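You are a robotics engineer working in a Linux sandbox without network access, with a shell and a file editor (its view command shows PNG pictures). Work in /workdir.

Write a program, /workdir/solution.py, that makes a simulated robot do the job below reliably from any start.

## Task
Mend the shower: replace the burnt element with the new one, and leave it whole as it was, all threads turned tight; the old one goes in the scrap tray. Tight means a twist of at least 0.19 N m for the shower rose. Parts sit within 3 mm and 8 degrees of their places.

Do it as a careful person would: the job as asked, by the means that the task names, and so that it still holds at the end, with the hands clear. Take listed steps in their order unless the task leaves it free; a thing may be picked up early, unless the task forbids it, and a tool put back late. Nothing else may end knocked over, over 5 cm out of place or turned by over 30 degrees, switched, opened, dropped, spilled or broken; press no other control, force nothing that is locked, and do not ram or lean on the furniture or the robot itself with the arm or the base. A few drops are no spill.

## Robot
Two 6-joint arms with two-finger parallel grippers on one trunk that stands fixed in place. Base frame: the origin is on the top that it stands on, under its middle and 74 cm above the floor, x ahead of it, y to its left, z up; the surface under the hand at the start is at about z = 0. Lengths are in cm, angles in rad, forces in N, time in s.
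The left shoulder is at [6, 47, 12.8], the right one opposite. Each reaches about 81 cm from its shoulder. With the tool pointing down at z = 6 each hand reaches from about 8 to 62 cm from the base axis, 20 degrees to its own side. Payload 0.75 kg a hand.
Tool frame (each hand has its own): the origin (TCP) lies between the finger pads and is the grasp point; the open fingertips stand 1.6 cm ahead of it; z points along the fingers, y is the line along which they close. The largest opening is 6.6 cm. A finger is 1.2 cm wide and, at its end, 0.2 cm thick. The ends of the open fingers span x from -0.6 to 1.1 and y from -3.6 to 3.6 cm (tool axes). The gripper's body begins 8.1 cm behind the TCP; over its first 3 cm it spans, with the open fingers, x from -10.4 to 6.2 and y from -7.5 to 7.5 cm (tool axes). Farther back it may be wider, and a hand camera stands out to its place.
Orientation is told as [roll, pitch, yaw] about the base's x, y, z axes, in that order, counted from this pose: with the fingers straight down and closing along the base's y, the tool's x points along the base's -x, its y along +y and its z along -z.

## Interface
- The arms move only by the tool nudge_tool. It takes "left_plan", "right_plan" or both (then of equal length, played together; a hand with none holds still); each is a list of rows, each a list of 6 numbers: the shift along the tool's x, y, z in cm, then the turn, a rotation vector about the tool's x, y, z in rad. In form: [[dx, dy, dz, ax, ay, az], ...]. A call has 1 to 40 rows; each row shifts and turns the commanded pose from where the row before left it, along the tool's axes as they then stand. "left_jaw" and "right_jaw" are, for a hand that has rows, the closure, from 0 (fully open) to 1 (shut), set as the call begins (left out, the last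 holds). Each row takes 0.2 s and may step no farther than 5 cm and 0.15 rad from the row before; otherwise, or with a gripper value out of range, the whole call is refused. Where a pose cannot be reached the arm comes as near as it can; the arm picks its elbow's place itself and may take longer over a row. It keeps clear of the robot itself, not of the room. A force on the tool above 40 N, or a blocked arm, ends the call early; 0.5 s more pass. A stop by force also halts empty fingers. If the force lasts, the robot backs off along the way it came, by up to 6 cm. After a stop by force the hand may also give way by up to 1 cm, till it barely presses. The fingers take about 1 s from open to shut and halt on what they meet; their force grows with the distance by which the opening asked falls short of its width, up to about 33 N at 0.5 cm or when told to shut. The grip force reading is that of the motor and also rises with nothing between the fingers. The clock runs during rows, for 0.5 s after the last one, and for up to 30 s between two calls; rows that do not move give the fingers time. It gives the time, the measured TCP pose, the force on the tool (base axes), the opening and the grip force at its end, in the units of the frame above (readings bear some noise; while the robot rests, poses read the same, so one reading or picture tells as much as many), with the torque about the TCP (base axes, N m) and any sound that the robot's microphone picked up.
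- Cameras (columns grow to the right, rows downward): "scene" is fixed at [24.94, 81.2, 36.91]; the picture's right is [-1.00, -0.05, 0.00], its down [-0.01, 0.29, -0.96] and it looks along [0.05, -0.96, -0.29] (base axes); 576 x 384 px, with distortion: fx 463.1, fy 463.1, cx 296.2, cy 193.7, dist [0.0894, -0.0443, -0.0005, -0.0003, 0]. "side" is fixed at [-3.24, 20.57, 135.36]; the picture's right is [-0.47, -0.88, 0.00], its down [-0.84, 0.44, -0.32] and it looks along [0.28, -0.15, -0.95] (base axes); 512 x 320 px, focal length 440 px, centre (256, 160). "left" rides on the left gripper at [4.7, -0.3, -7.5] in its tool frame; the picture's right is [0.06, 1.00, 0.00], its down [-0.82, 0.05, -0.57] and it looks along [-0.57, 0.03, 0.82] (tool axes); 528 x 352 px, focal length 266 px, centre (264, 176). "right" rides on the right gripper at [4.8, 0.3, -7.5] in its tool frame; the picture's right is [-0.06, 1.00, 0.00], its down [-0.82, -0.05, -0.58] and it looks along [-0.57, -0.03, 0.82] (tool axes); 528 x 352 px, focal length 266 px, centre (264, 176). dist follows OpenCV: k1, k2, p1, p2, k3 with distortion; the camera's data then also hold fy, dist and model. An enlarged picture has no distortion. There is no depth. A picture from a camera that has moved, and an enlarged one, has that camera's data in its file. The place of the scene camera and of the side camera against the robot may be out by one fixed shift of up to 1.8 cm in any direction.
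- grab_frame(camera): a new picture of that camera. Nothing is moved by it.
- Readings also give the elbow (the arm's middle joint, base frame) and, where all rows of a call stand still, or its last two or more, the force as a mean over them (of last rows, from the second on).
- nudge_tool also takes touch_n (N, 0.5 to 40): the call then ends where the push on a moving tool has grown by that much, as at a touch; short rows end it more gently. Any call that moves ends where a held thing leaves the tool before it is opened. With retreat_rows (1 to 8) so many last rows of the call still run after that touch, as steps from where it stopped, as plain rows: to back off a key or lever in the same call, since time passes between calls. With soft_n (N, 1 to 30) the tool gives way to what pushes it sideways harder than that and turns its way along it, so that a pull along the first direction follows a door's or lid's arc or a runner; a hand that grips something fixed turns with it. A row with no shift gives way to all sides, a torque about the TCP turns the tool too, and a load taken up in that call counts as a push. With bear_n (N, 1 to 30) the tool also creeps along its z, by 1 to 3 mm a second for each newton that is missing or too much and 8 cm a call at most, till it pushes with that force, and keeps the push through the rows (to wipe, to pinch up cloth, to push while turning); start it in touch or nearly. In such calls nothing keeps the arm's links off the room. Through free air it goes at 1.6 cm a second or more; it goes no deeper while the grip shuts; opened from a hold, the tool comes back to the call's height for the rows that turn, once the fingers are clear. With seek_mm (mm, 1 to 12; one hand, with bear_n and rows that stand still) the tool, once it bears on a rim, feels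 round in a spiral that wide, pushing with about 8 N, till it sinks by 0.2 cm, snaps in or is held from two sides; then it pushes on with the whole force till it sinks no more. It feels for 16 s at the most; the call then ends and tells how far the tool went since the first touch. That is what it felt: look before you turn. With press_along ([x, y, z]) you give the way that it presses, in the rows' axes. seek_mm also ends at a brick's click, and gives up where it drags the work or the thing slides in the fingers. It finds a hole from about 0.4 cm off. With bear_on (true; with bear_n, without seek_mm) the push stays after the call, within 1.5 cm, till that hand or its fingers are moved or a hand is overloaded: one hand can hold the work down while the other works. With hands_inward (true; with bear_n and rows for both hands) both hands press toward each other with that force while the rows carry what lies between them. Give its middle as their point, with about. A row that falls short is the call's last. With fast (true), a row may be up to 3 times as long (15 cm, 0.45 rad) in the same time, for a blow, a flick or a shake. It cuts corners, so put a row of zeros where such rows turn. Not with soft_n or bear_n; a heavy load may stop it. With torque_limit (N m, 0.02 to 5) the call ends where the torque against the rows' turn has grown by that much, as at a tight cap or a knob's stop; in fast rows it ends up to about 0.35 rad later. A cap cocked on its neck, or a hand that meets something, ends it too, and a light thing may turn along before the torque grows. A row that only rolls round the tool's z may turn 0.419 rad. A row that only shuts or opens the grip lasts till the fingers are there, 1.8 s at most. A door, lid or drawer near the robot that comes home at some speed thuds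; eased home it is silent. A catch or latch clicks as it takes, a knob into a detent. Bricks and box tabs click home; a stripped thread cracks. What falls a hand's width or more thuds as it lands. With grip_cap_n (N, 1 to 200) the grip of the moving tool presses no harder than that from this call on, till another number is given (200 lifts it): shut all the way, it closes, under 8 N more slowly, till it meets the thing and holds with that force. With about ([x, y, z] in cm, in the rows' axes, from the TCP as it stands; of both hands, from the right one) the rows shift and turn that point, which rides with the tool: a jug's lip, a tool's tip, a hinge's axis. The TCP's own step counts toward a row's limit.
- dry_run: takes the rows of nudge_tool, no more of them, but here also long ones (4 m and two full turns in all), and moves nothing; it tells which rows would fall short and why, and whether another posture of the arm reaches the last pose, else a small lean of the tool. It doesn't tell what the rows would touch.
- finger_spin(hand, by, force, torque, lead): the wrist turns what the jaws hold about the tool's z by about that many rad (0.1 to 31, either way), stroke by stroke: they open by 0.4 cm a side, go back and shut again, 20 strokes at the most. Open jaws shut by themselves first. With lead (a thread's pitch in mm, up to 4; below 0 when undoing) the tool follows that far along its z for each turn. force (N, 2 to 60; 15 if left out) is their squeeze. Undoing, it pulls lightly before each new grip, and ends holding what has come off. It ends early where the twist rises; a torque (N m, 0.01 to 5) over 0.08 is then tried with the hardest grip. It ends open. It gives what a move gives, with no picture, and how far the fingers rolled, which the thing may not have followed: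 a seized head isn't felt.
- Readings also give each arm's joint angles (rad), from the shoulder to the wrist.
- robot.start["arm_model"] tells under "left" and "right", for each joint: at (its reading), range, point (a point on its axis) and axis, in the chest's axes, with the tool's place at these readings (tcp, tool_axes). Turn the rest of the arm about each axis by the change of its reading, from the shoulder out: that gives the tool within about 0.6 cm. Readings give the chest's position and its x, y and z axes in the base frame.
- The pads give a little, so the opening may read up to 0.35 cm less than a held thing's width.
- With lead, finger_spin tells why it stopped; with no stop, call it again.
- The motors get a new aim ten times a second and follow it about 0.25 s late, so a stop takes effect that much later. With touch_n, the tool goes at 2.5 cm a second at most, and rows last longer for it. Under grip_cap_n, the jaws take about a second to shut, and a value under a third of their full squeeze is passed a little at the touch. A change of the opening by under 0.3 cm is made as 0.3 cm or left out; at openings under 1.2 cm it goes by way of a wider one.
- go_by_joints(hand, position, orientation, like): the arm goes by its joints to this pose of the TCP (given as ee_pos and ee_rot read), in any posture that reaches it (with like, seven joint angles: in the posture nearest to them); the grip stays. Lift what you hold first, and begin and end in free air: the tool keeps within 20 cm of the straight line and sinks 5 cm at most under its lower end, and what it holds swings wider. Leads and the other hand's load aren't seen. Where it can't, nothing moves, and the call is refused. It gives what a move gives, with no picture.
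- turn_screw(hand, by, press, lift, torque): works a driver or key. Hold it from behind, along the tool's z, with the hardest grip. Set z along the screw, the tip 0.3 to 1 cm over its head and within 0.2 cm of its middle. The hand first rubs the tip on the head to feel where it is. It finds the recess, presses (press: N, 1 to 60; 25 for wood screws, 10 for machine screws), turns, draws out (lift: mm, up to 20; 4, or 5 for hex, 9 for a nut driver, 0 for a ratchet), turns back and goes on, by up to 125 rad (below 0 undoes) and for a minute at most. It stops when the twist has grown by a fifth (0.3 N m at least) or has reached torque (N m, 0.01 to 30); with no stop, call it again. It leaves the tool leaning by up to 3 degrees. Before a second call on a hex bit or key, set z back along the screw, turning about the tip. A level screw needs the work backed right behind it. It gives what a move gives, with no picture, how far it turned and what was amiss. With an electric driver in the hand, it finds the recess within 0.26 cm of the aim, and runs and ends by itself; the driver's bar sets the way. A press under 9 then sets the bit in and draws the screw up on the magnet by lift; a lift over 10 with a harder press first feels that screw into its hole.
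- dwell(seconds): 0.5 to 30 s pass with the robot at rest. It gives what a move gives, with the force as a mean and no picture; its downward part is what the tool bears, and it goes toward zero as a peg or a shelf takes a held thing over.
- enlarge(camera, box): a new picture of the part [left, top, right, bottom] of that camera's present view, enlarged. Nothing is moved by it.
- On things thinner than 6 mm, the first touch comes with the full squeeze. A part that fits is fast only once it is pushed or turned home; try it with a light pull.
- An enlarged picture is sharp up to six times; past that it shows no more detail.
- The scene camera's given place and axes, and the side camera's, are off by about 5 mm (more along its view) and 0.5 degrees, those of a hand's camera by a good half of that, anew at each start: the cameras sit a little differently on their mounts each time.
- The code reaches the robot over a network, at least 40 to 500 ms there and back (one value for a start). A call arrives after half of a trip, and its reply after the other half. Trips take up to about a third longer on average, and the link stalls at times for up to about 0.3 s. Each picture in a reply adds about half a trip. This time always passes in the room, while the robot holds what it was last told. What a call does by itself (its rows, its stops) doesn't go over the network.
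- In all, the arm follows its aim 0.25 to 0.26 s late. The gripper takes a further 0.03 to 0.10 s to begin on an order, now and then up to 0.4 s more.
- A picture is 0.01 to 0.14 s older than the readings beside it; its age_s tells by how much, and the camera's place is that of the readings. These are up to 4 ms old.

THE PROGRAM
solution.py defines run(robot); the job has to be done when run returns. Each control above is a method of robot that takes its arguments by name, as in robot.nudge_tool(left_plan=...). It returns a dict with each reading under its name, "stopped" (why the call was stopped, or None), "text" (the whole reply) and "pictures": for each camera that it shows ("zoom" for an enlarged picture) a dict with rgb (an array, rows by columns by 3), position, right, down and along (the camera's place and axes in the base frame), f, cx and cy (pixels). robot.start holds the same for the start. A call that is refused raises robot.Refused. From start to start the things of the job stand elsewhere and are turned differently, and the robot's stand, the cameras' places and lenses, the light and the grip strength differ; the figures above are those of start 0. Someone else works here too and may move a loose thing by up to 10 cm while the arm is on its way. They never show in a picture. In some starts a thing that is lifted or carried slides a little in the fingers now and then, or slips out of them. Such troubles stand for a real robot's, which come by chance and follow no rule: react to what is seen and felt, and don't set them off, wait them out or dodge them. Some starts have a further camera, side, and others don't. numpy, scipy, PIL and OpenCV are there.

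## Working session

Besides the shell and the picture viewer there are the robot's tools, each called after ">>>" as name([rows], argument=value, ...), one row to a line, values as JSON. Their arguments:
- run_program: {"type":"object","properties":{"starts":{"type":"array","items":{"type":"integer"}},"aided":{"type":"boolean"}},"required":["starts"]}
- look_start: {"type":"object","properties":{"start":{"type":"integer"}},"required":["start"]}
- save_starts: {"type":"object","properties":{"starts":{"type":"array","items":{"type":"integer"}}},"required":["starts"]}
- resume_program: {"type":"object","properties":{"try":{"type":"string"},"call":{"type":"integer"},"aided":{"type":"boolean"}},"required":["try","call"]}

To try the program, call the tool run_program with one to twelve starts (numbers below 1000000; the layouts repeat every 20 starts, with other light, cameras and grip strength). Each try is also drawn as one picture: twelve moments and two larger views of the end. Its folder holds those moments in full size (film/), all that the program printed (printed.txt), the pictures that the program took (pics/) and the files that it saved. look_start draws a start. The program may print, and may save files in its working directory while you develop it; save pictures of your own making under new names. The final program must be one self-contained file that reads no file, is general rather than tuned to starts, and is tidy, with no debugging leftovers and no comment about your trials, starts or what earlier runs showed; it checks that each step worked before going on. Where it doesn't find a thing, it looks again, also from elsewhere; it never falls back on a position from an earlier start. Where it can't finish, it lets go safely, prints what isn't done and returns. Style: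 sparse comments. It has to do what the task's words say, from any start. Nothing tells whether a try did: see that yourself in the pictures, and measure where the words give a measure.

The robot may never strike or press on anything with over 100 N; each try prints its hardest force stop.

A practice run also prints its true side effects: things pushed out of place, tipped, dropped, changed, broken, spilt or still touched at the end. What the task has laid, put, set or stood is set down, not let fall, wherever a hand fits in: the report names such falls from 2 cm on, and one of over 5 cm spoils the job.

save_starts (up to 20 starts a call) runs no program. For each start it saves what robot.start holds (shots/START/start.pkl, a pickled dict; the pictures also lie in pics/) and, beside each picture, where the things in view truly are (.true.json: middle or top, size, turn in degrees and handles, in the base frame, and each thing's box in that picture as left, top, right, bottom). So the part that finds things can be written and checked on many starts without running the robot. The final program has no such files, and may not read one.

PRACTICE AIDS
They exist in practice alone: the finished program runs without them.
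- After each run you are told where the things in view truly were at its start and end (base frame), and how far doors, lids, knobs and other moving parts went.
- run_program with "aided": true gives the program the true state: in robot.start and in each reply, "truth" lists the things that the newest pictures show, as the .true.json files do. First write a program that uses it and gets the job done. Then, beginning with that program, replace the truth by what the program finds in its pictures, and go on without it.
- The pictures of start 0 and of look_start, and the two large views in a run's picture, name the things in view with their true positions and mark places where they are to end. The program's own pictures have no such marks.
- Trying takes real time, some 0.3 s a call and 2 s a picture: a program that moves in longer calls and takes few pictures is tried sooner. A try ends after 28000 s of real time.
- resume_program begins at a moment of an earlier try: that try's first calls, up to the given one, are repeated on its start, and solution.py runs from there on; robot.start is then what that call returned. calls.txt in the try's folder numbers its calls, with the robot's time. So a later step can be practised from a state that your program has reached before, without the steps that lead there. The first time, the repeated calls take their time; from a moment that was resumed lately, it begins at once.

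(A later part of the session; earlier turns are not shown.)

```bash
cd /workdir; cat src/f_things.py src/g_bench.py
```

```text
# ---------------------------------------------------------------- the loose things

class Thing:
    """pose is its place in the room, grip its place in the tool that holds it, seat its place in the shower."""

    def __init__(self, name, shape, low, high, rests, width=0.0, seat=None):
        self.name, self.shape, self.low, self.high = name, shape, np.array(low, float), np.array(high, float)
        self.rests, self.width, self.seat = rests, width, seat
        self.pose = self.grip = None
        self.middle, self.size = (self.low + self.high) / 2, self.high - self.low
        self.round, self.points = self.size[0] == self.size[1], lattice(low, high, 3)
        if self.round:
            self.points = np.vstack([ring(high[0], z, 12)[:, :3] for z in (low[2], high[2] / 2)])

    def resting(self, place):
        """The poses in which it may lie on the table with its middle over this place."""
        return [shifted(rest, (place - apply(rest, self.middle)) * [1, 1, 0]) for rest in self.rests]

    def solid(self):
        if self.round and self.pose[2, 2] > 0.95:
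            return post(self.pose[:3, 3], self.high[0], self.pose[2, 3] + self.high[2])
        return slab(self.pose, self.low, self.high)


def lying(radius, count):
    return [frame(Z * radius, rot(Z * angle) @ rot(-Y * np.pi / 2)) for angle in np.arange(count) * 2 * np.pi / count]


def make_element(name):
    return Thing(name, ELEMENT_SHAPE, (-0.95, -1.3, -PIN_LENGTH), (0.95, 1.3, CORE[-1][1]), lying(0.95, 40), 1.9,
                 frame(Z * PEDESTAL_TOP))


def make_round(name, shape, profile, width):
    radius, top = profile[0][0], profile[-1][1]
    return Thing(name, shape, (-radius, -radius, 0), (radius, radius, top), [np.eye(4)], width, frame(Z * SEAT))


def make_tray():
    return Thing('scrap tray', TRAY_SHAPE, *TRAY, [frame(axes=rot(Z * angle)) for angle in np.arange(18) * np.pi / 18])


# ---------------------------------------------------------------- looking and finding

HOMES = {'left': frame((18, 32, 22), tool_axes(-0.9)), 'right': frame((24, -34, 22), tool_axes(0.6))}
SWEEPS = {'right': [(17, -22), (30, -27), (43, -25), (17, -2), (38, 0)], 'left': [(19, 14), (31, 20), (44, 12)]}


class Bench:
    """What is known of the things on the table, and the looking that finds it out."""

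    def __init__(self, robot):
        self.bias, self.room, self.table = Bias(), Room(), TableMap()
        self.left, self.right = (Arm(robot, hand, self.bias, self.room) for hand in ('left', 'right'))
        self.rose, self.cup = make_round('rose', ROSE_SHAPE, ROSE, 5.5), make_round('cup', CUP_SHAPE, CUP, 4.2)
        self.burnt, self.new, self.tray = make_element('burnt element'), make_element('new element'), make_tray()
        self.things = [self.rose, self.cup, self.burnt, self.new, self.tray]
        self.seated, self.busy, self.blobs = [self.burnt, self.cup, self.rose], None, []
        for arm in (self.left, self.right):
            self.room.solids[arm.hand + ' base'] = post(arm.chain.shoulder, 12, 5)

    @property
    def shower(self):
        return self.bias.shower

    def record(self, thing, pose):
        thing.pose = pose
        self.room.solids.pop(thing.name, None)
        if pose is not None:
            self.room.solids[thing.name] = thing.solid()

    def record_shower(self):
        """Enters the shower's solids, and the sloping space behind it where its leaflet stands."""
        at = self.shower
        self.room.solids.update(
            board=slab(at, BOARD[0] - Z, BOARD[1]), pipe=slab(at, (0, -2.8, 0), (16, 2.8, 6.4)),
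            body=post(at[:3, 3], 5.05, NECK_TOP), behind=slab(at @ frame(15 * X, rot(0.63 * Y)), (0, -40, -20), (30, 32, 33)))
        for part in self.seated:
            self.record(part, at @ part.seat)

    def use(self, arm):
        """Sends the other arm home."""
        if self.busy not in (None, arm):
            self.rest(self.busy)
        self.busy = arm
        return arm

    def rest(self, arm):
        arm.travel(HOMES[arm.hand])
        arm.stand()

    def visit(self, arm, target, distance, azimuth, tilt):
        pose = self.use(arm).vantage(np.array(target, float), distance, azimuth, tilt)
        if pose is not None:
            arm.travel(pose)
        return pose is not None

    def shower_shape(self, arm, only=None):
        """The shower with its parts, as the hand's load covers it; with only, the edges of that part alone."""
        shape = BASE_SHAPE if only is None else BASE_SHAPE.blank() + only.shape.at(only.seat)
        for part in self.seated:
            shown = only is None and part is not self.burnt
            shape += (part.shape if shown else part.shape.blank()).at(part.seat)
        if arm.held:
            shape += arm.held.shape.blank().at(inv(self.shower) @ arm.pose @ arm.held.grip)
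        return shape

    def see_shower(self, arm, view=None):
        """Corrects the arm's idea of where it is by a sight of the shower."""
        view = view or arm.look()
        known = sum(sighting[0] is arm for sighting in self.bias.sightings)
        spread = [1] * 3 + [0.05] * 3 if known < 2 else [0.25] * 3 + [0.01] * 3
        fit = locate(view, self.shower_shape(arm), [self.shower], 5 if known < 1 else 1.2, spread)
        if fit.support > 0.55 and fit.count > 40:
            self.bias.add(arm, fit)
            view.pose = arm.pose @ arm.mount
        return fit.support > 0.55

    def find_shower(self):
        arm, whole = self.right, self.shower_shape(self.right)
        round_part = ROSE_SHAPE.at(self.rose.seat)
        for target in [(31, -10), (31, -24), (31, 4), (20, -10), (42, -12), (20, -24)]:
            if not self.visit(arm, (*target, 6), 32, arm.facing(np.array([*target, 0])), 0.55):
                continue
            view = arm.look()
            places = [frame((*place, 0)) for place in lattice(np.subtract(target, 12), np.add(target, 12), 7)]
            for rose in search_outline(view, round_part, places, 5, 3):
                turns = [rose @ frame(axes=rot(Z * angle)) for angle in np.arange(36) * np.pi / 18]
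                fit = locate(view, whole, turns, 2, [1.5] * 3 + [0.06] * 3, 2)
                if fit.support > 0.7 and fit.count > 100:
                    self.bias.add(arm, fit)
                    self.bias.recentre()
                    return
        raise Trouble('the shower was not found')

    def survey(self):
        """Calibrates the cameras, finds the shower, learns the arms' errors from it and maps the table."""
        self.room.solids['unseen'] = slab(np.eye(4), (8, -40, 0), (70, 40, 15))
        self.right.stand()
        for arm in (self.left, self.right):
            self.rest(arm)
            for shift in (Y, -Y, X, None):
                if arm.calibrate():
                    break
                if shift is None:
                    raise Trouble(f'the {arm.hand} camera does not show its fingers')
                arm.travel(shifted(HOMES[arm.hand], 7 * shift))
            self.rest(arm)
        self.find_shower()
        self.room.solids['unseen'] = slab(np.eye(4), (8, -40, 0), (70, 40, 3))
        for arm, views in ((self.right, [(0.5, 0.7, 27), (-0.7, 0.7, 27), (-0.4, 0.4, 24), (0.2, 1.0, 23)]),
                           (self.left, [(0, 0.8, 32), (0.35, 1.0, 27), (-0.3, 1.05, 25)])):
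            seen = 0
            for swing, tilt, distance in views:
                self.record_shower()
                middle = apply(self.shower, 7 * Z)
                if self.visit(arm, middle, distance, arm.facing(middle) + swing, tilt):
                    seen += self.see_shower(arm)
                    self.bias.recentre()
            if seen < 2:
                raise Trouble(f'the {arm.hand} camera does not show the shower')
        self.record_shower()
        self.sweep()

    def scan(self, arm):
        """Adds a picture to the table map, and lists the unexplained blobs in it."""
        view = arm.look()
        for thing in self.things:
            if thing.pose is not None or thing is arm.held:
                view.hide(apply(arm.pose @ thing.grip if thing is arm.held else thing.pose, thing.points), 2)
        bare = view.bare(arm.table_tint)
        self.table.note(view, bare)
        view.hide(apply(self.shower, lattice(*BOARD, 30)), 3)
        view.hide(apply(self.shower, np.vstack([ring(5.1, z, 16)[:, :3] for z in (2, NECK_TOP)])), 3)
        fixed = [name for name in self.room.solids if name not in ('trunk', 'behind', 'left base', 'right base')]
        pale = np.linalg.norm(view.tint() - arm.table_tint, axis=-1) < 0.33
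        for mask in (~bare & ~view.hidden, ~bare & ~view.hidden & pale):
            labels, count = ndimage.label(ndimage.binary_opening(mask, np.ones((6, 6))))
            for label in range(1, count + 1):
                pixels = np.argwhere(labels == label)[:, ::-1]
                place, ray = view.on_plane(pixels.mean(0), 1.0), view.rays(pixels.mean(0))
                if ray[2] < -0.6 and self.room.distance(place[None], fixed) > 0.5:
                    self.blobs.append((place, len(pixels) * (ray @ view.pose[:3, 2]) / view.scale_at(place) ** 2))

    def sweep(self, swing=0.0):
        """Maps the table anew."""
        self.table, self.blobs = TableMap(), []
        for arm in sorted((self.left, self.right), key=lambda arm: arm is not self.busy):
            for target in SWEEPS[arm.hand]:
                azimuth = swing * arm.facing(np.array([*target, 0]))
                if self.visit(arm, (*target, 0), 33, azimuth, 0.25):
                    self.scan(arm)
        self.record_clutter()

    def record_clutter(self):
        known = [(self.room.solids['board'], 1.5), (self.room.solids['body'], 3)]
        known += [(thing.solid(), 1.2) for thing in self.things if thing.pose is not None]
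        self.room.solids['unseen'] = self.table.clutter(known)

    def spot(self, arm, thing, poses, reach):
        """Looks for the thing near these poses from where the arm stands."""
        around = apply(poses[0], thing.middle) + lattice(-np.ones(3), np.ones(3), 3) * [1, 1, 0.5] * (thing.size.max() / 2 + reach)
        view = arm.look(around, 0)
        upward = abs(poses[0][2, :3])
        rolls = 0.15 * Z * (upward[2] < 0.5)
        fit = locate(view, thing.shape, poses, reach, np.r_[[0.6] * 3, 0.02 + 0.15 * upward + rolls])
        found = fit.support > 0.6 and fit.count > 45
        if found:
            self.record(thing, fit.pose)
        return found

    def inspect(self, thing, place, reach, arms):
        """Takes a close look for the thing at this place."""
        for arm in arms:
            for swing, tilt in ((0, 0.25), (-0.6, 0.45)):
                if not self.visit(arm, place, 5 + 1.5 * (thing.size.max() + reach), arm.facing(place) + swing, tilt):
                    break
                if self.spot(arm, thing, thing.resting(place), reach):
                    self.scan(arm)
                    self.record_clutter()
                    return True
            else:
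                return False
        return False

    def find(self, thing):
        """Looks for a thing on the table, first where the last sweep showed something of its size."""
        self.record(thing, None)
        area = thing.size.prod() / thing.size.min()
        for swing in (None, 1.0, 0.0):
            if swing is not None:
                self.sweep(swing)
            tried = [other.pose[:3, 3] for other in self.things if other.pose is not None]
            for place, size in sorted(self.blobs, key=lambda blob: abs(np.log(blob[1] / area))):
                if 0.2 < size / area < 6 and all(length((place - other)[:2]) > 3.5 for other in tried):
                    tried.append(place)
                    arms = sorted((self.left, self.right), key=lambda arm: length(place - arm.chain.shoulder))
                    if self.inspect(thing, place, 2 + abs(size - area) ** 0.5 / 2, arms):
                        return
        raise Trouble(f'the {thing.name} was not found')
```

```bash
cd /workdir; cat src/h_job.py
```

```text
# ---------------------------------------------------------------- handling

BACK = frame(-4.5 * Z)
KNOB_GRIP, CUP_GRIP, COIL_GRIP = 6.9, 4.7, 2.7
CUP_LEAN, PULL_LEAN, PICK_LEAN = 0.5, 0.87, 0.6
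STROKE, PITCH, TIGHT = 2.7, 0.2, 0.5


def grasp_upright(height, azimuth, lean):
    """A grasp of a standing thing at this height above its foot."""
    return lambda pose: frame(apply(pose, height * Z), tool_axes(azimuth, lean))


def grasp_lying(lean, bank=0.0, flip=True, aside=0.0, opening=3.4):
    """A grasp of a lying element by its coil, the fingertips just above what it lies on."""
    def grasp(pose):
        pins = heading(-pose[:3, 2])
        axes = rot(level(pins) * bank) @ tool_axes(pins, lean, np.pi * flip)
        tips = hand_points(opening)[len(HOUSING):] @ axes[2]
        contact = apply(pose, COIL_GRIP * Z) + aside * level(pins + np.pi / 2)
        return frame(contact + axes[:, 2] * (-0.72 - tips.min()) / axes[2, 2], axes)
    return grasp


class Handler(Bench):
    """Picks, carries, sets down, pulls out and pushes home."""

    def take(self, arm, thing, grasp, opening):
        """Goes to the thing, looks once more, and shuts the fingers on it."""
        self.use(arm).travel(grasp(thing.pose) @ BACK)
        if thing in self.seated:
            self.see_shower(arm)
        elif not self.spot(arm, thing, [thing.pose], 1.5):
            raise Lost(thing)
        pose = grasp(thing.pose)
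        if opening < FULL_OPENING:
            arm.open(opening)
        arm.slide(pose @ frame(-2.2 * Z), 1.2)
        arm.settle(pose @ frame(-2.2 * Z), 0.12, 3)
        arm.slide(pose, 0.8)
        arm.settle(pose, 0.12, 3)
        self.shut_on(arm, thing)

    def shut_on(self, arm, thing):
        if not -0.5 < arm.shut() - thing.width < 0.25:
            self.let_go(arm, thing.width + 1.2)
            raise Lost(thing)
        thing.grip = inv(arm.pose) @ thing.pose
        thing.grip[1, 3] -= apply(thing.grip, thing.middle)[1]
        arm.held = thing
        self.record(thing, None)

    def let_go(self, arm, opening):
        """Opens the fingers and draws back along them."""
        if arm.held:
            self.record(arm.held, arm.pose @ arm.held.grip)
        arm.held = None
        arm.open(opening)
        arm.slide(arm.pose @ BACK, 1.2)
        arm.open()

    def check_grip(self, arm):
        """Measures how the thing sits in the fingers."""
        thing = arm.held
        pose = arm.pose @ thing.grip
        view = arm.look(apply(pose, thing.points), 6)
        spread = [0.4] * 3 + [0.06, 0.06, 0.001 if thing.round else 0.1]
        fit = locate(view, thing.shape, [arm.pose @ thing.grip], 1.0, spread)
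        if fit.support > 0.5:
            thing.grip = inv(arm.pose) @ fit.pose
        return fit.support > 0.5

    def holding_at(self, arm, pose):
        """The tool's pose that puts what it holds in this pose."""
        return pose @ inv(arm.held.grip)

    def set_down(self, arm, pose):
        """Sets what the hand holds on the table in this pose, and lets go."""
        arm.travel(shifted(self.holding_at(arm, pose), 2.5 * Z))
        if arm.held.round:
            self.check_grip(arm)
        arm.slide(shifted(self.holding_at(arm, pose), -0.15 * Z), 0.9)
        self.let_go(arm, arm.held.width + 1.5)

    def free_places(self, near, roomy):
        """Places on the table, the best first: roomy ones not far from near."""
        places = np.c_[lattice((12, -46), (50, 24), 2), np.zeros(len(lattice((12, -46), (50, 24), 2)))]
        room = self.table.room_around()(places)
        for name in ['behind', 'body'] + [thing.name for thing in self.things if thing.pose is not None]:
            room = np.minimum(room, self.room.solids[name](places + Z))
        merit = np.minimum(room, roomy) - 0.2 * np.linalg.norm(places - near, axis=1)
        return [(places[i], room[i]) for i in np.argsort(-merit)]

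    def park(self, arm):
        """Stands the held part on a free spot beside the shower."""
        thing = arm.held
        axes = (arm.pose @ thing.grip)[:3, :3]
        axes = turn_onto(axes[:, 2], Z) @ axes
        for place, room in self.free_places(apply(self.shower, -20 * Y), thing.high[0] + 7):
            pose = self.holding_at(arm, frame(place, axes))
            if room > thing.high[0] + 2 and all(arm.reaches(shifted(pose, z * Z), 1, 0.3, but=['table']) for z in (0, 6)):
                return self.set_down(arm, frame(place, axes))
        raise Trouble(f'no room to set the {thing.name} down')

    def force(self, arm, direction, done):
        """Presses or pulls harder step by step until done() holds."""
        for step, pace in ((3, 0.1), (6, 0.3), (14, 1.0)):
            for _ in range(int(33 / step)):
                going = arm.push(direction * step, pace)
                if done():
                    return True
                if not going:
                    break
            arm.ease()
        return False

    def pull_out(self, arm, clear):
        """Pulls the held part out of its seat, straight up by clear."""
        part, start = arm.held, arm.pose
        if not self.force(arm, Z, lambda: arm.pose[2, 3] > start[2, 3] + 0.7):
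            self.let_go(arm, part.width + 1.4)
            raise Trouble(f'the {part.name} does not come out')
        self.seated.remove(part)
        arm.slide(shifted(start, max(clear, arm.pose[2, 3] - start[2, 3]) * Z))

    def measure(self, arm, seat):
        """How the held part stands off its seat, from fresh pictures of both."""
        self.check_grip(arm)
        self.see_shower(arm, arm.look(apply(self.shower, ring(5.3, NECK_TOP, 16)[:, :3])))
        return offset(seat, arm.pose @ arm.held.grip)

    def enter(self, arm, seat, heights, mouth, within):
        """Brings the held part down over its seat and into it, mouth being the height at which it enters."""
        def over(height):
            return self.holding_at(arm, shifted(seat, height * Z))

        arm.travel(over(heights[0]))
        for height in heights:
            arm.slide(over(height))
            off = self.measure(arm, seat)
        for _ in range(8):
            for _ in range(4):
                arm.settle(over(mouth + 0.25), 0.7 * within, 4)
                off = self.measure(arm, seat)
                if length(off[:2]) < within and length(off[3:]) < 0.04:
                    break
            arm.slide(over(mouth - 0.5), 0.27)
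            off = self.measure(arm, seat)
            if off[2] < mouth - 0.22:
                arm.slide(over(0.15), 0.3)
                return
            arm.slide(shifted(arm.pose, 0.35 * Z))
        raise Trouble(f'the {arm.held.name} does not go into its seat')

    def push_home(self, arm, seat):
        part = arm.held
        arm.heard.clear()
        home = self.force(arm, -Z, lambda: any('snap' in sound for sound in arm.heard))
        arm.ease()
        self.measure(arm, seat)
        self.let_go(arm, part.width + 1.4)
        self.seated.append(part)
        self.record_shower()
        if not home:
            raise Trouble(f'the {part.name} did not snap home')


# ---------------------------------------------------------------- the job

class Job(Handler):

    def on_axis(self, arm, height):
        """The upright tool pose over the shower's axis, at the hand's present roll."""
        return frame(apply(self.shower, height * Z), turn_onto(arm.pose[:3, 2], -Z) @ arm.pose[:3, :3])

    def over_cup(self, arm):
        """The pose in which the held rose is clear above the cup, leaning no more than the reach asks for."""
        place = apply(self.shower, (SEAT + KNOB_GRIP + CUP[-1][1] + 2) * Z)
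        for lean in (0, 0.1, 0.2, 0.3):
            pose = frame(place, tool_axes(arm.facing(place), lean))
            if arm.reaches(pose, margin=0.3):
                return pose
        raise Trouble('the shower is out of reach')

    def grip_rose(self, arm, roll, height):
        arm.roll_to(roll)
        arm.settle(self.on_axis(arm, SEAT + KNOB_GRIP + height), 0.13, 4)
        self.record(self.rose, shifted(self.shower @ self.rose.seat, height * Z))
        self.shut_on(arm, self.rose)

    def take_rose_off(self):
        arm, rose = self.use(self.right), self.rose
        above = grasp_upright(KNOB_GRIP, arm.facing(rose.pose[:3, 3]), 0)(rose.pose)
        arm.travel(above @ frame(-3.5 * Z))
        self.see_shower(arm)
        arm.slide(above)
        self.see_shower(arm)
        self.undone = 0.0
        for _ in range(8):
            self.grip_rose(arm, STROKE, min(self.undone * PITCH / (2 * np.pi), 0.65))
            arm.roll_to(-STROKE)
            self.undone += STROKE - arm.roll
            height = arm.pose[2, 3]
            arm.push(6 * Z)
            if arm.pose[2, 3] > height + 0.08:
                arm.push(5 * Z)
            if arm.pose[2, 3] > height + 0.5:
                break
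            arm.ease()
            arm.held = None
            arm.open()
        else:
            raise Trouble('the rose does not come off')
        self.seated.remove(rose)
        arm.slide(self.on_axis(arm, SEAT + KNOB_GRIP + 3))
        arm.roll_to(0)
        self.check_grip(arm)
        arm.slide(self.over_cup(arm))
        self.park(arm)

    def cup_grasp(self):
        return grasp_upright(CUP_GRIP, self.right.facing(self.shower[:3, 3]), CUP_LEAN)

    def take_cup_off(self):
        arm = self.right
        self.take(arm, self.cup, self.cup_grasp(), FULL_OPENING)
        self.pull_out(arm, PEDESTAL_TOP + CORE[-1][1] - SEAT + 1.5)
        self.check_grip(arm)
        self.park(arm)

    def lay_in_tray(self, arm):
        """Lays the held element on the tray's floor, as flat as the hand allows."""
        thing = arm.held
        body = apply(thing.grip, lattice((-0.6, -1.3, -PIN_LENGTH), (0.6, 1.3, CORE[-1][1]), 9))
        lowest, middle = np.vstack([body, hand_points(3.3)[len(HOUSING):]]), apply(thing.grip, thing.middle)

        def over_tray(azimuth, lean):
            axes, place = tool_axes(azimuth, lean), self.tray.pose[:3, 3]
            return frame([*(place - axes @ middle)[:2], TRAY_FLOOR + 0.1 - (lowest @ axes[2]).min()], axes)

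        ways = [(arm.facing(self.tray.pose[:3, 3]) + swing, lean)
                for swing in (0, 0.5, -0.5, 1, -1, 1.6, -1.6) for lean in (-0.45, -0.3, 0, 0.3)]
        ways.sort(key=lambda way: round(apply(over_tray(*way), middle)[2], 1))
        for way in ways:
            pose = over_tray(*way)
            if all(arm.reaches(shifted(pose, z * Z), 1, 0.1, but=['table', 'unseen', self.tray.name]) for z in (0, 8)):
                break
        else:
            raise Trouble('the scrap tray is out of reach')
        arm.travel(shifted(pose, 8 * Z))
        arm.slide(pose, 1.5)
        self.let_go(arm, 3.3)

    def scrap_burnt(self):
        arm = self.left
        self.find(self.tray)
        middle = apply(self.shower, 9 * Z)
        if self.visit(arm, middle, 20, arm.facing(middle), 1.1):
            self.see_shower(arm)
        self.take(arm, self.burnt, grasp_upright(COIL_GRIP + 0.3, arm.facing(middle), PULL_LEAN), 4.2)
        self.pull_out(arm, 3.5)
        self.check_grip(arm)
        self.lay_in_tray(arm)

    def can_take(self, arm, pose, opening, gap, margin):
        clear = dict(opening=opening, but=['table', self.new.name, self.burnt.name])
        return arm.reaches(pose, gap, margin, **clear) and arm.reaches(pose @ BACK, gap, margin, **clear)

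    def plain_grasp(self, thing, arms):
        """The arm, grasp and opening that pick a lying element with the most room."""
        choices = []
        for arm in arms:
            for flip, lean, bank in itertools.product((0, 1), (0, 0.2, -0.2, 0.4, -0.4), (0, 0.2, -0.2)):
                if not self.can_take(arm, grasp_lying(lean, bank, flip)(thing.pose), 3.4, None, 0.05):
                    continue
                for opening, aside in ((3.4, 0), (2.7, 0), (2.7, 0.25), (2.7, -0.25)):
                    grasp = grasp_lying(lean, bank, flip, aside, opening)
                    q = arm.joints_for(grasp(thing.pose))
                    gap = arm.gap(q, opening, ['table', thing.name, 'left', 'right'])
                    merit = (2 * min(gap, 0.8) + 2 * min(arm.chain.margin(q), 0.4) + 0.3 * (opening + (arm is self.right))
                             - 0.5 * abs(lean) - 2 * abs(bank) - 0.3 * abs(aside))
                    choices.append((merit, gap, arm, grasp, opening))
        if not choices:
            raise Trouble(f'the {thing.name} is out of reach')
        return max(choices, key=lambda choice: choice[0])[2:]

    def relay(self, thing, suits):
        """Lays an element elsewhere, in a pose that suits."""
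        arm, grasp, opening = self.plain_grasp(thing, (self.right, self.left))
        middle, grip = apply(thing.pose, thing.middle), inv(grasp(thing.pose)) @ thing.pose
        for place, room in self.free_places(middle, 9)[:300]:
            for turn in sorted(np.arange(-5, 7) * np.pi / 6, key=abs):
                pose = frame(place + Z * 0.95, rot(Z * turn)) @ frame(-middle) @ thing.pose
                if room > 5 and suits(pose) and self.can_take(arm, pose @ inv(grip), 3.4, 1.5, 0.15):
                    self.take(arm, thing, grasp, opening)
                    arm.slide(shifted(arm.pose, 3.5 * Z))
                    self.set_down(arm, pose)
                    if not self.inspect(thing, place + Z, 2, [arm]):
                        raise Lost(thing)
                    return
        raise Trouble(f'no place to lay the {thing.name}')

    def fit_new(self):
        arm, new, grasp = self.right, self.new, grasp_lying(PICK_LEAN)
        self.find(new)
        if not self.can_take(arm, grasp(new.pose), 3.4, 0.8, 0.12):
            self.relay(new, lambda pose: self.can_take(arm, grasp(pose), 3.4, 2, 0.4))
        self.take(arm, new, grasp, 3.4)
        arm.slide(shifted(arm.pose, 4 * Z))
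        self.check_grip(arm)
        seats = [self.shower @ new.seat @ frame(axes=rot(Z * turn)) for turn in (0, np.pi)]
        seat = max(seats, key=lambda seat: self.holding_at(arm, seat)[:3, 2] @ level(arm.facing(seat[:3, 3])))
        self.enter(arm, seat, (3.5, 1.8), PIN_LENGTH, 0.07)
        self.push_home(arm, seat)

    def put_cup_back(self):
        arm, cup = self.right, self.cup
        self.take(arm, cup, self.cup_grasp(), FULL_OPENING)
        arm.slide(shifted(arm.pose, 3 * Z))
        self.check_grip(arm)
        seat = self.shower @ cup.seat
        self.enter(arm, seat, (PEDESTAL_TOP + CORE[-1][1] - SEAT + 1.5, 4, 2.3), PEDESTAL_TOP - SEAT, 0.1)
        self.push_home(arm, seat)

    def rose_over(self, arm, height):
        """The tool's pose that holds the rose upright at this height above its seat."""
        axes = (arm.pose @ self.rose.grip)[:3, :3]
        return self.holding_at(arm, frame(apply(self.shower, (SEAT + height) * Z), turn_onto(axes[:, 2], Z) @ axes))

    def put_rose_back(self):
        arm, rose = self.right, self.rose
        self.take(arm, rose, grasp_upright(KNOB_GRIP, arm.facing(rose.pose[:3, 3]), 0), FULL_OPENING)
        arm.slide(shifted(arm.pose, 3 * Z))
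        arm.travel(self.over_cup(arm))
        self.check_grip(arm)
        self.see_shower(arm)
        arm.slide(self.rose_over(arm, 3))
        self.check_grip(arm)
        self.see_shower(arm)
        arm.roll_to(-STROKE)
        arm.slide(self.rose_over(arm, 1.5))
        arm.settle(self.rose_over(arm, 1.5), 0.12, 4)
        arm.slide(self.rose_over(arm, 0.7), 0.4)
        arm.push(-5 * Z)
        turned = 0.0
        for _ in range(6):
            free = arm.roll_to(STROKE, pace=0.7, torque_limit=0.25)
            turned += arm.roll + STROKE
            if not free or arm.chain.roll_sense * arm.torque[2] > 0.3:
                break
            arm.ease()
            arm.held = None
            arm.open()
            self.grip_rose(arm, -STROKE, max(0.6 - turned * PITCH / (2 * np.pi), 0))
        for _ in range(20):
            arm.command([arm.aim + np.eye(6)[5] * 0.03 * arm.chain.roll_sense], rest=3)
            if arm.torque[2] > TIGHT:
                break
        print('turned', turned / 6.283, arm.torque)
        self.let_go(arm, FULL_OPENING)
        self.seated.append(rose)
        self.record_shower()
```

```bash
cd /workdir; for f in dev/logwrap.py dev/hooks.py dev/x6.py dev/show.py dev/tr.py dev/lib.py; do echo "=== $f"; cat $f; done
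```

```text
=== dev/logwrap.py


# ---- dev only
import pickle, time as _time
np.set_printoptions(precision=3, suppress=True, linewidth=200)
class Logged:
    def __init__(s, robot):
        s._r = robot; s.start = robot.start; s.Refused = robot.Refused; s.calls = []; s.notes = []
    def __getattr__(s, name):
        def call(**kw):
            r = getattr(s._r, name)(**kw); s.calls.append((name, kw, {k: v for k, v in r.items() if k != 'text' or 'pictures' not in r or not r['pictures']})); return r
        return call
    def note(s, **kw): s.notes.append(dict(kw, n=len(s.calls)))
    def save(s): pickle.dump(dict(start=s.start, calls=s.calls, notes=s.notes), open('log.pkl', 'wb'))
def resumed(robot, run, n):
    import glob
    L = pickle.load(open(glob.glob(f'/workdir/runs/{run}*/log.pkl')[0], 'rb')); robot.start = L['start']; robot.calls = L['calls'][:n]
    bias, room = Bias(), Room(); arms = []
    for h in ('left', 'right'):
        a = Arm(robot, h, bias, room); C = a.read
        for name, kw, r in L['calls'][:n]:
            if h + '_ee_pos' in r and name != 'grab_frame' and name != 'enlarge':
                a.take(r)
                for row in kw.get(h + '_plan', []): C = C @ twist(np.array(row))
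                if r['stopped'] and h + '_plan' in kw: C = a.read
        a.aim = a.chain.refine(C, a.q); a.heard.clear(); arms.append(a)
    return arms
def st(a,tag): print(tag,a.pose[:3,3],'tilt',a.pose[:2,2],'q6 %.2f'%a.q[5],'lag',np.round(1000*(a.aim-a.q)).astype(int),'F',np.round(a.force).astype(int),'Tz',a.torque[2],'w',a.opening,(a.stopped or '')[:90],a.heard or ''); a.heard.clear()
def run(robot):
    robot=Logged(robot)
    try: explore(robot)
    finally: robot.save()
=== dev/hooks.py
_look = Arm.look
def look(self, points=None, border=12):
    v = _look(self, points, border)
    import inspect; tag = inspect.stack()[1].function
    self.robot.note(tag=tag, pose=v.pose, tool=self.pose, opening=float(self.opening), S=self.bias.shower, hand=self.hand,
                    held=self.held and (self.held.name, self.held.grip)); return v
Arm.look = look
_locate = locate
def locate(view, model, poses, reach, spread, keep=4, prior=None):
    import inspect; f = _locate(view, model, poses, reach, spread, keep, prior); fr = inspect.stack()[1]
    loc = fr.frame.f_locals; name = loc['thing'].name if 'thing' in loc else ''
    LOG.append(f"{len(ROBOT.calls)} {fr.function} {name} sup {f.support:.2f} n {f.count} at {f.pose[:3,3].round(2)} off {offset(poses[0], f.pose).round(3) if len(poses) == 1 else ''}")
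    if ROBOT.notes: ROBOT.notes[-1].setdefault('fits', []).append((fr.function, name, f.pose, f.support, outline(view, model, f.pose)[1]))
    return f
LOG = []
def log(*a): LOG.append(f'{len(ROBOT.calls)} ' + ' '.join(map(str, a)))
def run(robot):
    global ROBOT
    ROBOT = robot = Logged(robot); t0 = _time.time()
    try: explore(robot)
    finally:
        robot.save(); open('trace.txt', 'w').write('\n'.join(LOG) + '\n'); print('real %.0f s' % (_time.time() - t0))
def _wrap(cls, name):
    f = getattr(cls, name)
    def g(self, *a, **k):
        log('>', name, *[getattr(x, 'name', None) or getattr(x, 'hand', '') for x in a]); r = f(self, *a, **k)
        if r is not None and name in ('measure', 'force', 'check_grip'): log('<', name, np.round(r, 3), (untwist(a[0].held.grip).round(3) if name == 'check_grip' else ''))
        return r
    setattr(cls, name, g)
for _n in dir(Job):
    if _n in ('take', 'let_go', 'set_down', 'park', 'force', 'pull_out', 'measure', 'enter', 'push_home', 'relay', 'lay_in_tray', 'find', 'sweep', 'inspect', 'grip_rose', 'check_grip', 'recover', 'press_home') or _n.startswith(('take_', 'put_', 'scrap_', 'fit_')): _wrap(Job, _n)
_take = Arm.take
def take(self, reply):
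    _take(self, reply)
    if self.stopped or reply.get('heard'): log('!!', self.hand, (self.stopped or '')[:110], reply.get('heard') or '', self.force, self.opening)
Arm.take = take
=== dev/x6.py
def explore(robot):
    J=Job(robot)
    for step in (J.survey,J.take_rose_off,J.take_cup_off,J.scrap_burnt,J.fit_new,J.put_cup_back,J.put_rose_back): step()
    J.rest(J.right)
=== dev/show.py
exec(open('/workdir/dev/lib.py').read())
# show.py RUN a b [cols w] : pictures between calls a and b with fits drawn
run=sys.argv[1]; a,b=int(sys.argv[2]),int(sys.argv[3]); L=pickle.load(open(f'/workdir/runs/{run}/log.pkl','rb')); ims=[]
for n in L['notes']:
    if a<=n['n']<=b and 'pose' in n and (len(sys.argv)<7 or n['tag'] in sys.argv[6:]):
        im=list(L['calls'][n['n']-1][2]['pictures'].values())[0]['rgb'].copy(); t=f"{n['n']} {n['hand'][0]} {n['tag']}"
        fits=n.get('fits',[])[-3:]
        for (fn,name,pose,sup,px),col in zip(fits,[(255,0,255),(0,255,255),(255,255,0)]):
            t+=f' {sup:.2f}'
            for p in px: 
                u,v=np.rint(np.clip(p,-999,999)).astype(int)
                if 0<=u<im.shape[1] and 0<=v<im.shape[0]: im[v:v+2,u:u+2]=col
        ims.append(label(im,t))
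sheet(ims,cols=int(sys.argv[4]) if len(sys.argv)>4 else 3,w=int(sys.argv[5]) if len(sys.argv)>5 else None)
=== dev/tr.py
exec(open('/workdir/dev/lib.py').read())
def trace(run,a,b,h='right'):
    L=load(run); st=L['start']; c=Chain(st['arm_model'][h],np.array(st['chest position'])); C=readpose(st,h); 
    for i,(name,kw,r) in enumerate(L['calls']):
        if name!='nudge_tool' or h+'_plan' not in kw: continue
        for row in kw[h+'_plan']: C=C@twist(np.array(row))
        T=readpose(r,h); q=np.array(r[h+'_joint angles'])[c.used]
        if a<=i<=b: print(i,len(kw[h+'_plan']),kw.get(h+'_jaw'),T[:3,3],'lag',np.round((c.refine(C,q)-c.refine(T,q))*1000).astype(int),'q6 %.2f'%q[5],np.round(r[h+'_contact_force']),r[h+'_ft_torque'][2],r[h+'_grip_width'],r.get('heard') or '',(r['stopped'] or '')[:300])
        if r['stopped']: C=T
if __name__=='__main__': trace(sys.argv[1],int(sys.argv[2]),int(sys.argv[3]),*sys.argv[4:])
=== dev/lib.py
import glob, pickle, sys, os
src=''.join(open(f).read() for f in sorted(glob.glob('/workdir/src/*.py')))
exec(compile(src,'<src>','exec'))
np.set_printoptions(precision=3, suppress=True, linewidth=200)
def load(run): return pickle.load(open(glob.glob(f'/workdir/runs/{run}*/log.pkl')[0],'rb'))
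def readpose(r,h): return frame(r[h+'_ee_pos'], Rotation.from_euler('xyz', r[h+'_ee_rot']).as_matrix()@TOOL_DOWN)
def draw(view, model=None, pose=None, img=None, color=(255,0,255), k=1):
    if img is None:
        img=view.rgb.copy(); img[view.hidden]=img[view.hidden]//2+np.uint8([0,0,90])
        if k!=1: img=cv2.resize(img,None,fx=k,fy=k,interpolation=cv2.INTER_CUBIC)
    if model is not None:
        e,px,n,s=outline(view,model,pose)
        for p in px[view.shows(px)]: cv2.circle(img,(int(round((p[0]+.5)*k-.5)),int(round((p[1]+.5)*k-.5))),1 if k>1 else 0,color,-1); 
        if k==1:
            for p in px[view.shows(px)]: img[int(round(p[1])):int(round(p[1]))+2,int(round(p[0])):int(round(p[0]))+2]=color
    return img
def sheet(ims, out='/workdir/pics/m.png', cols=3, w=None):
    if w: ims=[cv2.resize(i,(w,int(w*2/3)),interpolation=cv2.INTER_AREA) for i in ims]
    h,w=max(i.shape[0] for i in ims),max(i.shape[1] for i in ims); rows=(len(ims)+cols-1)//cols
    W=np.zeros((rows*h,cols*w,3),np.uint8)
    for k,i in enumerate(ims): W[k//cols*h:k//cols*h+i.shape[0],k%cols*w:k%cols*w+i.shape[1]]=i
    cv2.imwrite(out,W[...,::-1])
def label(img,t): 
    img=np.ascontiguousarray(img); cv2.putText(img,str(t),(4,16),0,0.5,(0,0,0),3); cv2.putText(img,str(t),(4,16),0,0.5,(255,255,0),1); return img
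def mounts(L):
    out={}
    for s in L['shots']:
        if s['tag']=='finger' and s['box'] is not None and s['r'][s['cam']+'_grip_width']>6:
            h=s['cam']; v=View(s['pic']); v.pose=inv(readpose(s['r'],h))@v.pose; m=fingers_model(s['r'][h+'_grip_width'])
            p=search_outline(v,m,[np.eye(4)],0.9)[0]; f=fit_outline(v,m,p,[.4,.4,.4,.005,.005,.005],(20,12,8,5,3,2),prior=np.eye(4))
            out[h]=(v.pose,inv(f.pose)@v.pose,f.support)
    return out
def bundle(V, poses, maker, d, free, reaches, spread=(1,1,1,.08,.08,.08), sig=0.5):
    d=dict(d); d0=dict(d); poses=list(poses); pri=list(poses); spread=np.array(spread,float)
    for reach in reaches:
        data=[]
        for v,p in zip(V,poses):
            eye=apply(inv(p),v.pose[:3,3]); full=maker(d)(eye,False); e,f,n,w=match_edges(v,maker(d),p,reach)
            data.append((eye,cKDTree(full[:,:6]).query(e[:,:6])[1],f,n,w,len(full)))
        for it in range(3):
            H=np.eye(len(free))/sig**2; g=np.array([d[k]-d0[k] for k in free])/sig**2; keep=[]; allm=[]
            for v,p,p0,(eye,idx,f,n,w,N) in zip(V,poses,pri,data):
                def miss(pts,x=np.zeros(6)): return ((v.project(apply(p@twist(x),pts))-f)*n).sum(1)
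                def pts(dd):
                    E=maker(dd)(eye,False); return E[idx,:3] if len(E)==N else None
                P=pts(d)
                if P is None: keep.append(None); continue
                m=miss(P); Jp=np.array([miss(P,s)-m for s in np.eye(6)*1e-4]).T*1e4
                Jd=np.array([(lambda Q: miss(Q)-m if Q is not None else 0*m)(pts({**d,k:d[k]+1e-4})) for k in free]).T*1e4
                W=w/(1+(m/(.35*reach))**2)**2; allm.append(m[w>.4])
                A=Jp.T@(Jp*W[:,None])+np.diag(spread**-2); B=Jp.T@(Jd*W[:,None]); a=Jp.T@(W*m)+untwist(inv(p0)@p)/spread**2
                H+=Jd.T@(Jd*W[:,None])-B.T@np.linalg.solve(A,B); g+=Jd.T@(W*m)-B.T@np.linalg.solve(A,a); keep.append((A,B,a))
            dx=-np.linalg.solve(H,g)
            for k,x in zip(free,dx): d[k]+=x
            poses=[p if k is None else p@twist(-np.linalg.solve(k[0],k[2]+k[1]@dx)) for p,k in zip(poses,keep)]
    print({k:round(float(d[k]),3) for k in free},'med',np.median(abs(np.concatenate(allm))))
    return d,poses
def noted_views(L,*tags):
    V=[]
    for n in L['notes']:
        if n.get('tag') in tags:
            name,kw,r=L['calls'][n['n']-1]; pic=list(r['pictures'].values())[0]
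            v=View(pic,n['pose']); hide_fingers(v,n['tool'],n.get('opening',6.59)); v.n=n; V.append(v)
    return V
```

```bash
cd /workdir; sed -i "s/np.round(r, 3), (untwist/np.round(np.asarray(r, float), 3), (untwist/" dev/hooks.py
cat > build.sh <<'E'
#!/bin/sh
# dev build: ./build.sh [dev/x6.py]
cd /workdir; cat src/*.py dev/logwrap.py dev/hooks.py ${1:-dev/x6.py} > solution.py; python -m py_compile solution.py
E
chmod +x build.sh; ./build.sh
```

```text
(no output)
```

>>> run_program(starts=[0], aided=true)

```text
start 0: the program ran to its end; ended at 664 s after 404 calls; force stops 0; side effects: none; picture: runs/025_start0/film.png
truly, at the start (base frame, cm): new element middle [22.0, -1.0, 1.0], turned 143.0 degrees; shower rose middle [36.5, -10.0, 11.1], turned -90.0 degrees; shower scrap top [36.5, 23.0, 0.4], turned -90.0 degrees; slotted block middle [35.0, 7.0, 0.8], turned -90.0 degrees; scrap tray middle [36.5, 23.0, 1.5], turned -90.0 degrees; shower leaflet middle [62.1, -23.1, 13.3], turned -100.0 degrees
truly, at the end (base frame, cm): new element middle [36.5, -10.0, 10.5], turned 89.0 degrees; heating cup middle [36.5, -10.0, 10.7], turned -96.0 degrees; shower rose middle [36.5, -10.0, 11.1], turned 89.0 degrees; burnt element middle [37.0, 22.3, 1.6], turned 141.0 degrees; shower scrap top [36.5, 23.0, 0.4], turned -90.0 degrees; scrap tray middle [36.5, 23.0, 1.5], turned -90.0 degrees; slotted block middle [35.0, 7.0, 0.8], turned -90.0 degrees; shower leaflet middle [62.1, -23.1, 13.3], turned -100.0 degrees
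turned 2.9946181857597387 [-0.16  0.2   0.51]
real 488 s
```

View /workdir/runs/025_start0/film.png

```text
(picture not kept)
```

```bash
cd /workdir; cat runs/025_start0/trace.txt
```

```text
2 calibrate  sup 1.00 n 106 at [0.23 0.31 0.02] off 
6 calibrate  sup 1.00 n 102 at [ 0.41 -0.06 -0.43] off 
10 find_shower  sup 0.93 n 200 at [ 38.8  -11.12   0.24] off 
12 see_shower  sup 0.95 n 186 at [ 36.93 -10.02  -0.11] off [-0.384  0.261 -0.11  -0.007  0.008  0.007]
14 see_shower  sup 0.95 n 170 at [36.9 -9.3  0.1] off [ 0.001  0.235  0.1    0.005 -0.003  0.007]
16 see_shower  sup 0.85 n 178 at [36.65 -9.22 -0.07] off [ 0.126  0.014 -0.066 -0.002 -0.002 -0.001]
18 see_shower  sup 0.91 n 187 at [36.22 -9.08  0.06] off [-0.076 -0.042  0.057  0.006 -0.     0.001]
21 see_shower  sup 0.89 n 227 at [ 37.35 -10.08   0.32] off [ 1.211 -1.124  0.32  -0.033  0.036  0.104]
23 see_shower  sup 0.86 n 197 at [36.13 -9.6   0.33] off [ 0.017 -0.376  0.331 -0.009 -0.003 -0.001]
25 see_shower  sup 0.78 n 184 at [35.93 -9.59 -0.1 ] off [-0.329 -0.182 -0.101 -0.002  0.006  0.   ]
25 > sweep
42 > take_rose_off
44 see_shower  sup 0.79 n 128 at [36.39 -9.46 -0.21] off [ 0.029  0.081 -0.206 -0.003 -0.001 -0.   ]
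48 see_shower  sup 0.78 n 105 at [36.38 -9.56 -0.09] off [ 0.021 -0.021 -0.086 -0.003 -0.     0.001]
48 > grip_rose right  
55 > grip_rose right  
65 > grip_rose right  
73 > grip_rose right  
84 > check_grip right
85 check_grip rose sup 0.63 n 51 at [36.34 -9.33 11.06] off [ 0.186  0.167 -0.123 -0.032  0.016  0.   ]
85 < check_grip 1.0 [-0.314 -0.032  7.005 -2.429 -1.954  0.04 ]
90 > park right
90 > set_down right 
91 > check_grip right
92 check_grip rose sup 0.67 n 52 at [ 36.72 -30.     3.05] off [-0.006  0.005 -0.016  0.001  0.002  0.   ]
92 < check_grip 1.0 [-0.313 -0.024  7.021 -2.429 -1.954  0.044]
96 > let_go right 
102 > take_cup_off
102 > take right cup  
104 see_shower  sup 0.84 n 176 at [36.36 -9.43  0.19] off [-0.003  0.107  0.194  0.005  0.003 -0.006]
113 > pull_out right 
113 > force right  
114 !! right  pop [-2.4 -2.6 -6.4] 4.02
115 < force 1.0 
116 !! right  pop [-1.2  0.3 -8.9] 4.0
122 > check_grip right
123 check_grip cup sup 0.43 n 42 at [35.98 -9.65 14.34] off [-0.405 -0.329 -0.679  0.001  0.061 -0.001]
123 < check_grip 0.0 [ 2.408 -0.006  4.098  1.143 -2.423 -0.292]
123 > park right
123 > set_down right 
124 > check_grip right
125 check_grip cup sup 0.21 n 42 at [ 29.19 -42.27   2.1 ] off [-0.285 -0.295 -0.825 -0.014  0.032 -0.   ]
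125 < check_grip 0.0 [ 2.408 -0.006  4.098  1.143 -2.423 -0.292]
129 > let_go right 
135 > scrap_burnt
135 > find scrap tray
135 > inspect scrap tray   
138 spot scrap tray sup 0.91 n 110 at [36.51 23.46 -0.24] off 
141 see_shower  sup 0.77 n 181 at [36.28 -9.66  0.2 ] off [-0.086 -0.126  0.202  0.006  0.013  0.005]
141 > take left burnt element  
143 see_shower  sup 0.73 n 140 at [36.33 -9.51  0.01] off [-0.029  0.027  0.006  0.003  0.002  0.005]
154 > pull_out left 
154 > force left  
156 < force 1.0 
159 > check_grip left
160 check_grip burnt element sup 0.50 n 70 at [36.21 -9.51 12.3 ] off [-0.044  0.213  0.161 -0.007 -0.02   0.009]
160 < check_grip 0.0 [ 2.278 -0.002  1.834 -1.209 -2.001  0.56 ]
160 > lay_in_tray left
168 > let_go left 
174 > fit_new
174 > find new element
174 > inspect new element   
177 spot new element sup 0.95 n 107 at [20.67 -2.1   0.89] off 
178 > relay new element 
178 > take right new element  
180 spot new element sup 0.93 n 107 at [20.74 -2.16  0.9 ] off [ 0.069 -0.057  0.006  0.019  0.028  0.003]
197 > set_down right 
202 > let_go right 
208 > inspect new element   
210 spot new element sup 0.80 n 114 at [ 18.81 -10.92   0.94] off 
211 > take right new element  
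213 spot new element sup 0.80 n 108 at [ 18.85 -11.23   0.89] off [ 0.04  -0.306 -0.044 -0.009 -0.004 -0.003]
229 > check_grip right
230 check_grip new element sup 0.78 n 86 at [ 18.99 -11.19   5.1 ] off [-0.04   0.063 -0.02  -0.02   0.067  0.005]
230 < check_grip 1.0 [ 2.333 -0.006  2.628 -2.653 -0.372  1.377]
230 > enter right    
232 > measure right 
232 > check_grip right
233 check_grip new element sup 0.76 n 86 at [36.5  -9.33 11.87] off [ 0.121  0.032 -0.06   0.003 -0.008  0.029]
233 < check_grip 1.0 [ 2.31  -0.009  2.766 -2.676 -0.336  1.375]
234 see_shower  sup 0.82 n 56 at [36.4  -9.61  0.25] off [ 0.035 -0.072  0.254 -0.002 -0.001  0.003]
234 < measure [-0.034  0.23   3.107  0.001 -0.005  0.03 ] 
236 > measure right 
236 > check_grip right
237 check_grip new element sup 0.79 n 87 at [36.19 -9.48 10.24] off [-0.003 -0.001 -0.001 -0.     0.001 -0.006]
237 < check_grip 1.0 [ 2.312 -0.009  2.764 -2.671 -0.344  1.375]
238 see_shower  sup 0.78 n 88 at [36.18 -9.61  0.11] off [-0.185 -0.07   0.113 -0.003  0.009 -0.   ]
238 < measure [-0.105  0.097  1.563 -0.     0.003 -0.009] 
242 > measure right 
242 > check_grip right
243 check_grip new element sup 0.78 n 85 at [36.35 -9.48  9.74] off [ 0.006 -0.002 -0.006 -0.001  0.004  0.007]
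243 < check_grip 1.0 [ 2.314 -0.012  2.771 -2.672 -0.335  1.382]
244 see_shower  sup 0.76 n 91 at [36.2  -9.61  0.06] off [-0.165 -0.076  0.06  -0.001  0.009 -0.   ]
244 < measure [ 0.021  0.1    1.108  0.    -0.001  0.004] 
245 > measure right 
245 > check_grip right
246 check_grip new element sup 0.78 n 85 at [36.37 -9.48  9.76] off [-0.002  0.001  0.002  0.001 -0.002 -0.004]
246 < check_grip 1.0 [ 2.314 -0.01   2.769 -2.672 -0.34   1.379]
247 see_shower  sup 0.76 n 91 at [36.27 -9.53  0.03] off [-0.09   0.008  0.033 -0.001  0.007 -0.   ]
247 < measure [ 0.014  0.051  1.145 -0.002 -0.003 -0.008] 
250 > measure right 
250 > check_grip right
251 check_grip new element sup 0.59 n 88 at [36.45 -9.45  8.91] off [-0.021 -0.015  0.016  0.    -0.023 -0.001]
251 < check_grip 1.0 [ 2.314 -0.019  2.741 -2.685 -0.339  1.347]
252 see_shower  sup 0.74 n 101 at [36.29 -9.54 -0.01] off [-0.071  0.001 -0.013  0.    -0.004  0.   ]
252 < measure [ 0.143  0.086  0.321  0.006 -0.022 -0.004] 
254 > push_home right 
254 > force right  
257 !! right  snap [ 8.3 -0.2 10.7] 1.79
257 < force 1.0 
258 > measure right 
258 > check_grip right
259 check_grip new element sup 0.55 n 88 at [36.63 -9.55  8.56] off [ 0.237 -0.022  0.003 -0.021  0.022 -0.011]
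259 < check_grip 1.0 [ 2.174 -0.099  2.915 -2.649 -0.34   1.37 ]
260 see_shower  sup 0.71 n 100 at [36.35 -9.56  0.  ] off [-0.007 -0.023  0.004  0.001 -0.003  0.   ]
260 < measure [ 0.283  0.005 -0.045 -0.015  0.042 -0.016] 
260 > let_go right 
266 > put_cup_back
266 > take right cup  
268 spot cup sup 0.95 n 87 at [ 29.48 -42.14   0.17] off [-0.004 -0.063 -0.063  0.003  0.009  0.003]
282 > check_grip right
283 check_grip cup sup 0.97 n 36 at [ 29.53 -42.24   3.34] off [-0.037 -0.079 -0.029 -0.006  0.008 -0.   ]
283 < check_grip 1.0 [ 2.318 -0.042  4.069  1.163 -2.414 -0.301]
283 > enter right    
285 > measure right 
285 > check_grip right
286 check_grip cup sup 0.94 n 35 at [36.37 -9.6  14.54] off [-0.017 -0.042  0.023 -0.015  0.006  0.   ]
286 < check_grip 1.0 [ 2.346 -0.054  4.028  1.156 -2.403 -0.315]
287 see_shower  sup 0.63 n 51 at [36.39 -9.49  0.1 ] off [ 0.029  0.05   0.098 -0.002  0.004 -0.005]
287 < measure [-0.015 -0.095  6.984 -0.02   0.009  0.008] 
290 > measure right 
290 > check_grip right
291 check_grip cup sup 0.86 n 35 at [36.35 -9.54 11.47] off [-0.022 -0.005  0.055  0.011  0.002 -0.   ]
291 < check_grip 1.0 [ 2.334 -0.04   3.971  1.161 -2.405 -0.301]
292 see_shower  sup 0.63 n 59 at [36.32 -9.55  0.07] off [-0.043 -0.009  0.072  0.002 -0.003 -0.001]
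292 < measure [ 0.017 -0.022  3.922  0.01   0.002 -0.003] 
294 > measure right 
294 > check_grip right
295 check_grip cup sup 0.91 n 35 at [36.48 -9.52  9.61] off [ 0.005  0.006 -0.013  0.002 -0.003  0.   ]
295 < check_grip 1.0 [ 2.333 -0.04   3.986  1.162 -2.409 -0.301]
296 see_shower  sup 0.64 n 67 at [36.33 -9.6   0.03] off [-0.028 -0.063  0.029 -0.     0.001  0.001]
296 < measure [ 0.121  0.047  2.08  -0.003 -0.006  0.002] 
300 > measure right 
300 > check_grip right
301 check_grip cup sup 0.94 n 36 at [36.39 -9.5   8.92] off [ 0.007  0.005  0.004  0.005 -0.009 -0.   ]
301 < check_grip 1.0 [ 2.325 -0.043  3.987  1.165 -2.419 -0.3  ]
302 see_shower  sup 0.68 n 66 at [36.32 -9.56 -0.  ] off [-0.04  -0.022 -0.001 -0.001 -0.     0.001]
302 < measure [ 0.057  0.044  1.436  0.007 -0.011 -0.004] 
306 > measure right 
306 > check_grip right
307 check_grip cup sup 0.94 n 35 at [36.45 -9.51  8.14] off [-0.004 -0.002  0.012 -0.     0.001 -0.   ]
307 < check_grip 1.0 [ 2.322 -0.041  3.974  1.165 -2.417 -0.3  ]
308 see_shower  sup 0.67 n 70 at [36.35 -9.58  0.02] off [-0.012 -0.048  0.023 -0.002  0.    -0.   ]
308 < measure [ 0.091  0.044  0.626 -0.001 -0.002 -0.002] 
310 > push_home right 
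310 > force right  
316 !! right  snap [ 9.9  8.9 18.8] 3.96
316 < force 1.0 
317 > measure right 
317 > check_grip right
318 check_grip cup sup 0.97 n 38 at [36.32 -9.51  7.52] off [ 0.104  0.123  0.044  0.029 -0.026 -0.   ]
318 < check_grip 1.0 [ 2.159 -0.047  4.011  1.18  -2.452 -0.284]
319 see_shower  sup 0.78 n 64 at [36.32 -9.54  0.02] off [-0.038  0.     0.015 -0.001  0.001 -0.   ]
319 < measure [-0.025  0.019  0.01   0.032 -0.013  0.006] 
319 > let_go right 
325 > put_rose_back
325 > take right rose  
327 spot rose sup 0.84 n 86 at [ 36.79 -30.51  -0.16] off [-0.093 -0.171 -0.023 -0.006  0.009  0.   ]
344 > check_grip right
345 check_grip rose sup 0.78 n 58 at [36.51 -9.73 15.94] off [0.021 0.024 0.008 0.003 0.002 0.   ]
345 < check_grip 1.0 [ 0.02  -0.014  6.957  2.778  1.461  0.009]
346 see_shower  sup 0.22 n 51 at [38.   -9.43  0.18] off [ 1.635  0.108  0.177 -0.     0.001  0.002]
352 > check_grip right
353 check_grip rose sup 0.71 n 59 at [36.16 -9.52 10.48] off [-0.005 -0.005 -0.001 -0.001  0.001  0.   ]
353 < check_grip 1.0 [ 0.027 -0.013  6.957  2.779  1.461  0.008]
354 see_shower  sup 0.71 n 21 at [36.31 -9.51  0.02] off [-0.053  0.027  0.017 -0.    -0.001  0.002]
366 > grip_rose right  
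376 > grip_rose right  
385 > grip_rose right  
390 !! right stopped in row 29 (right hand): the torque grew by the amount asked; the commanded pose is now the measured on  [-0.6 -2.6  0.2] 5.38
397 > let_go right 
```

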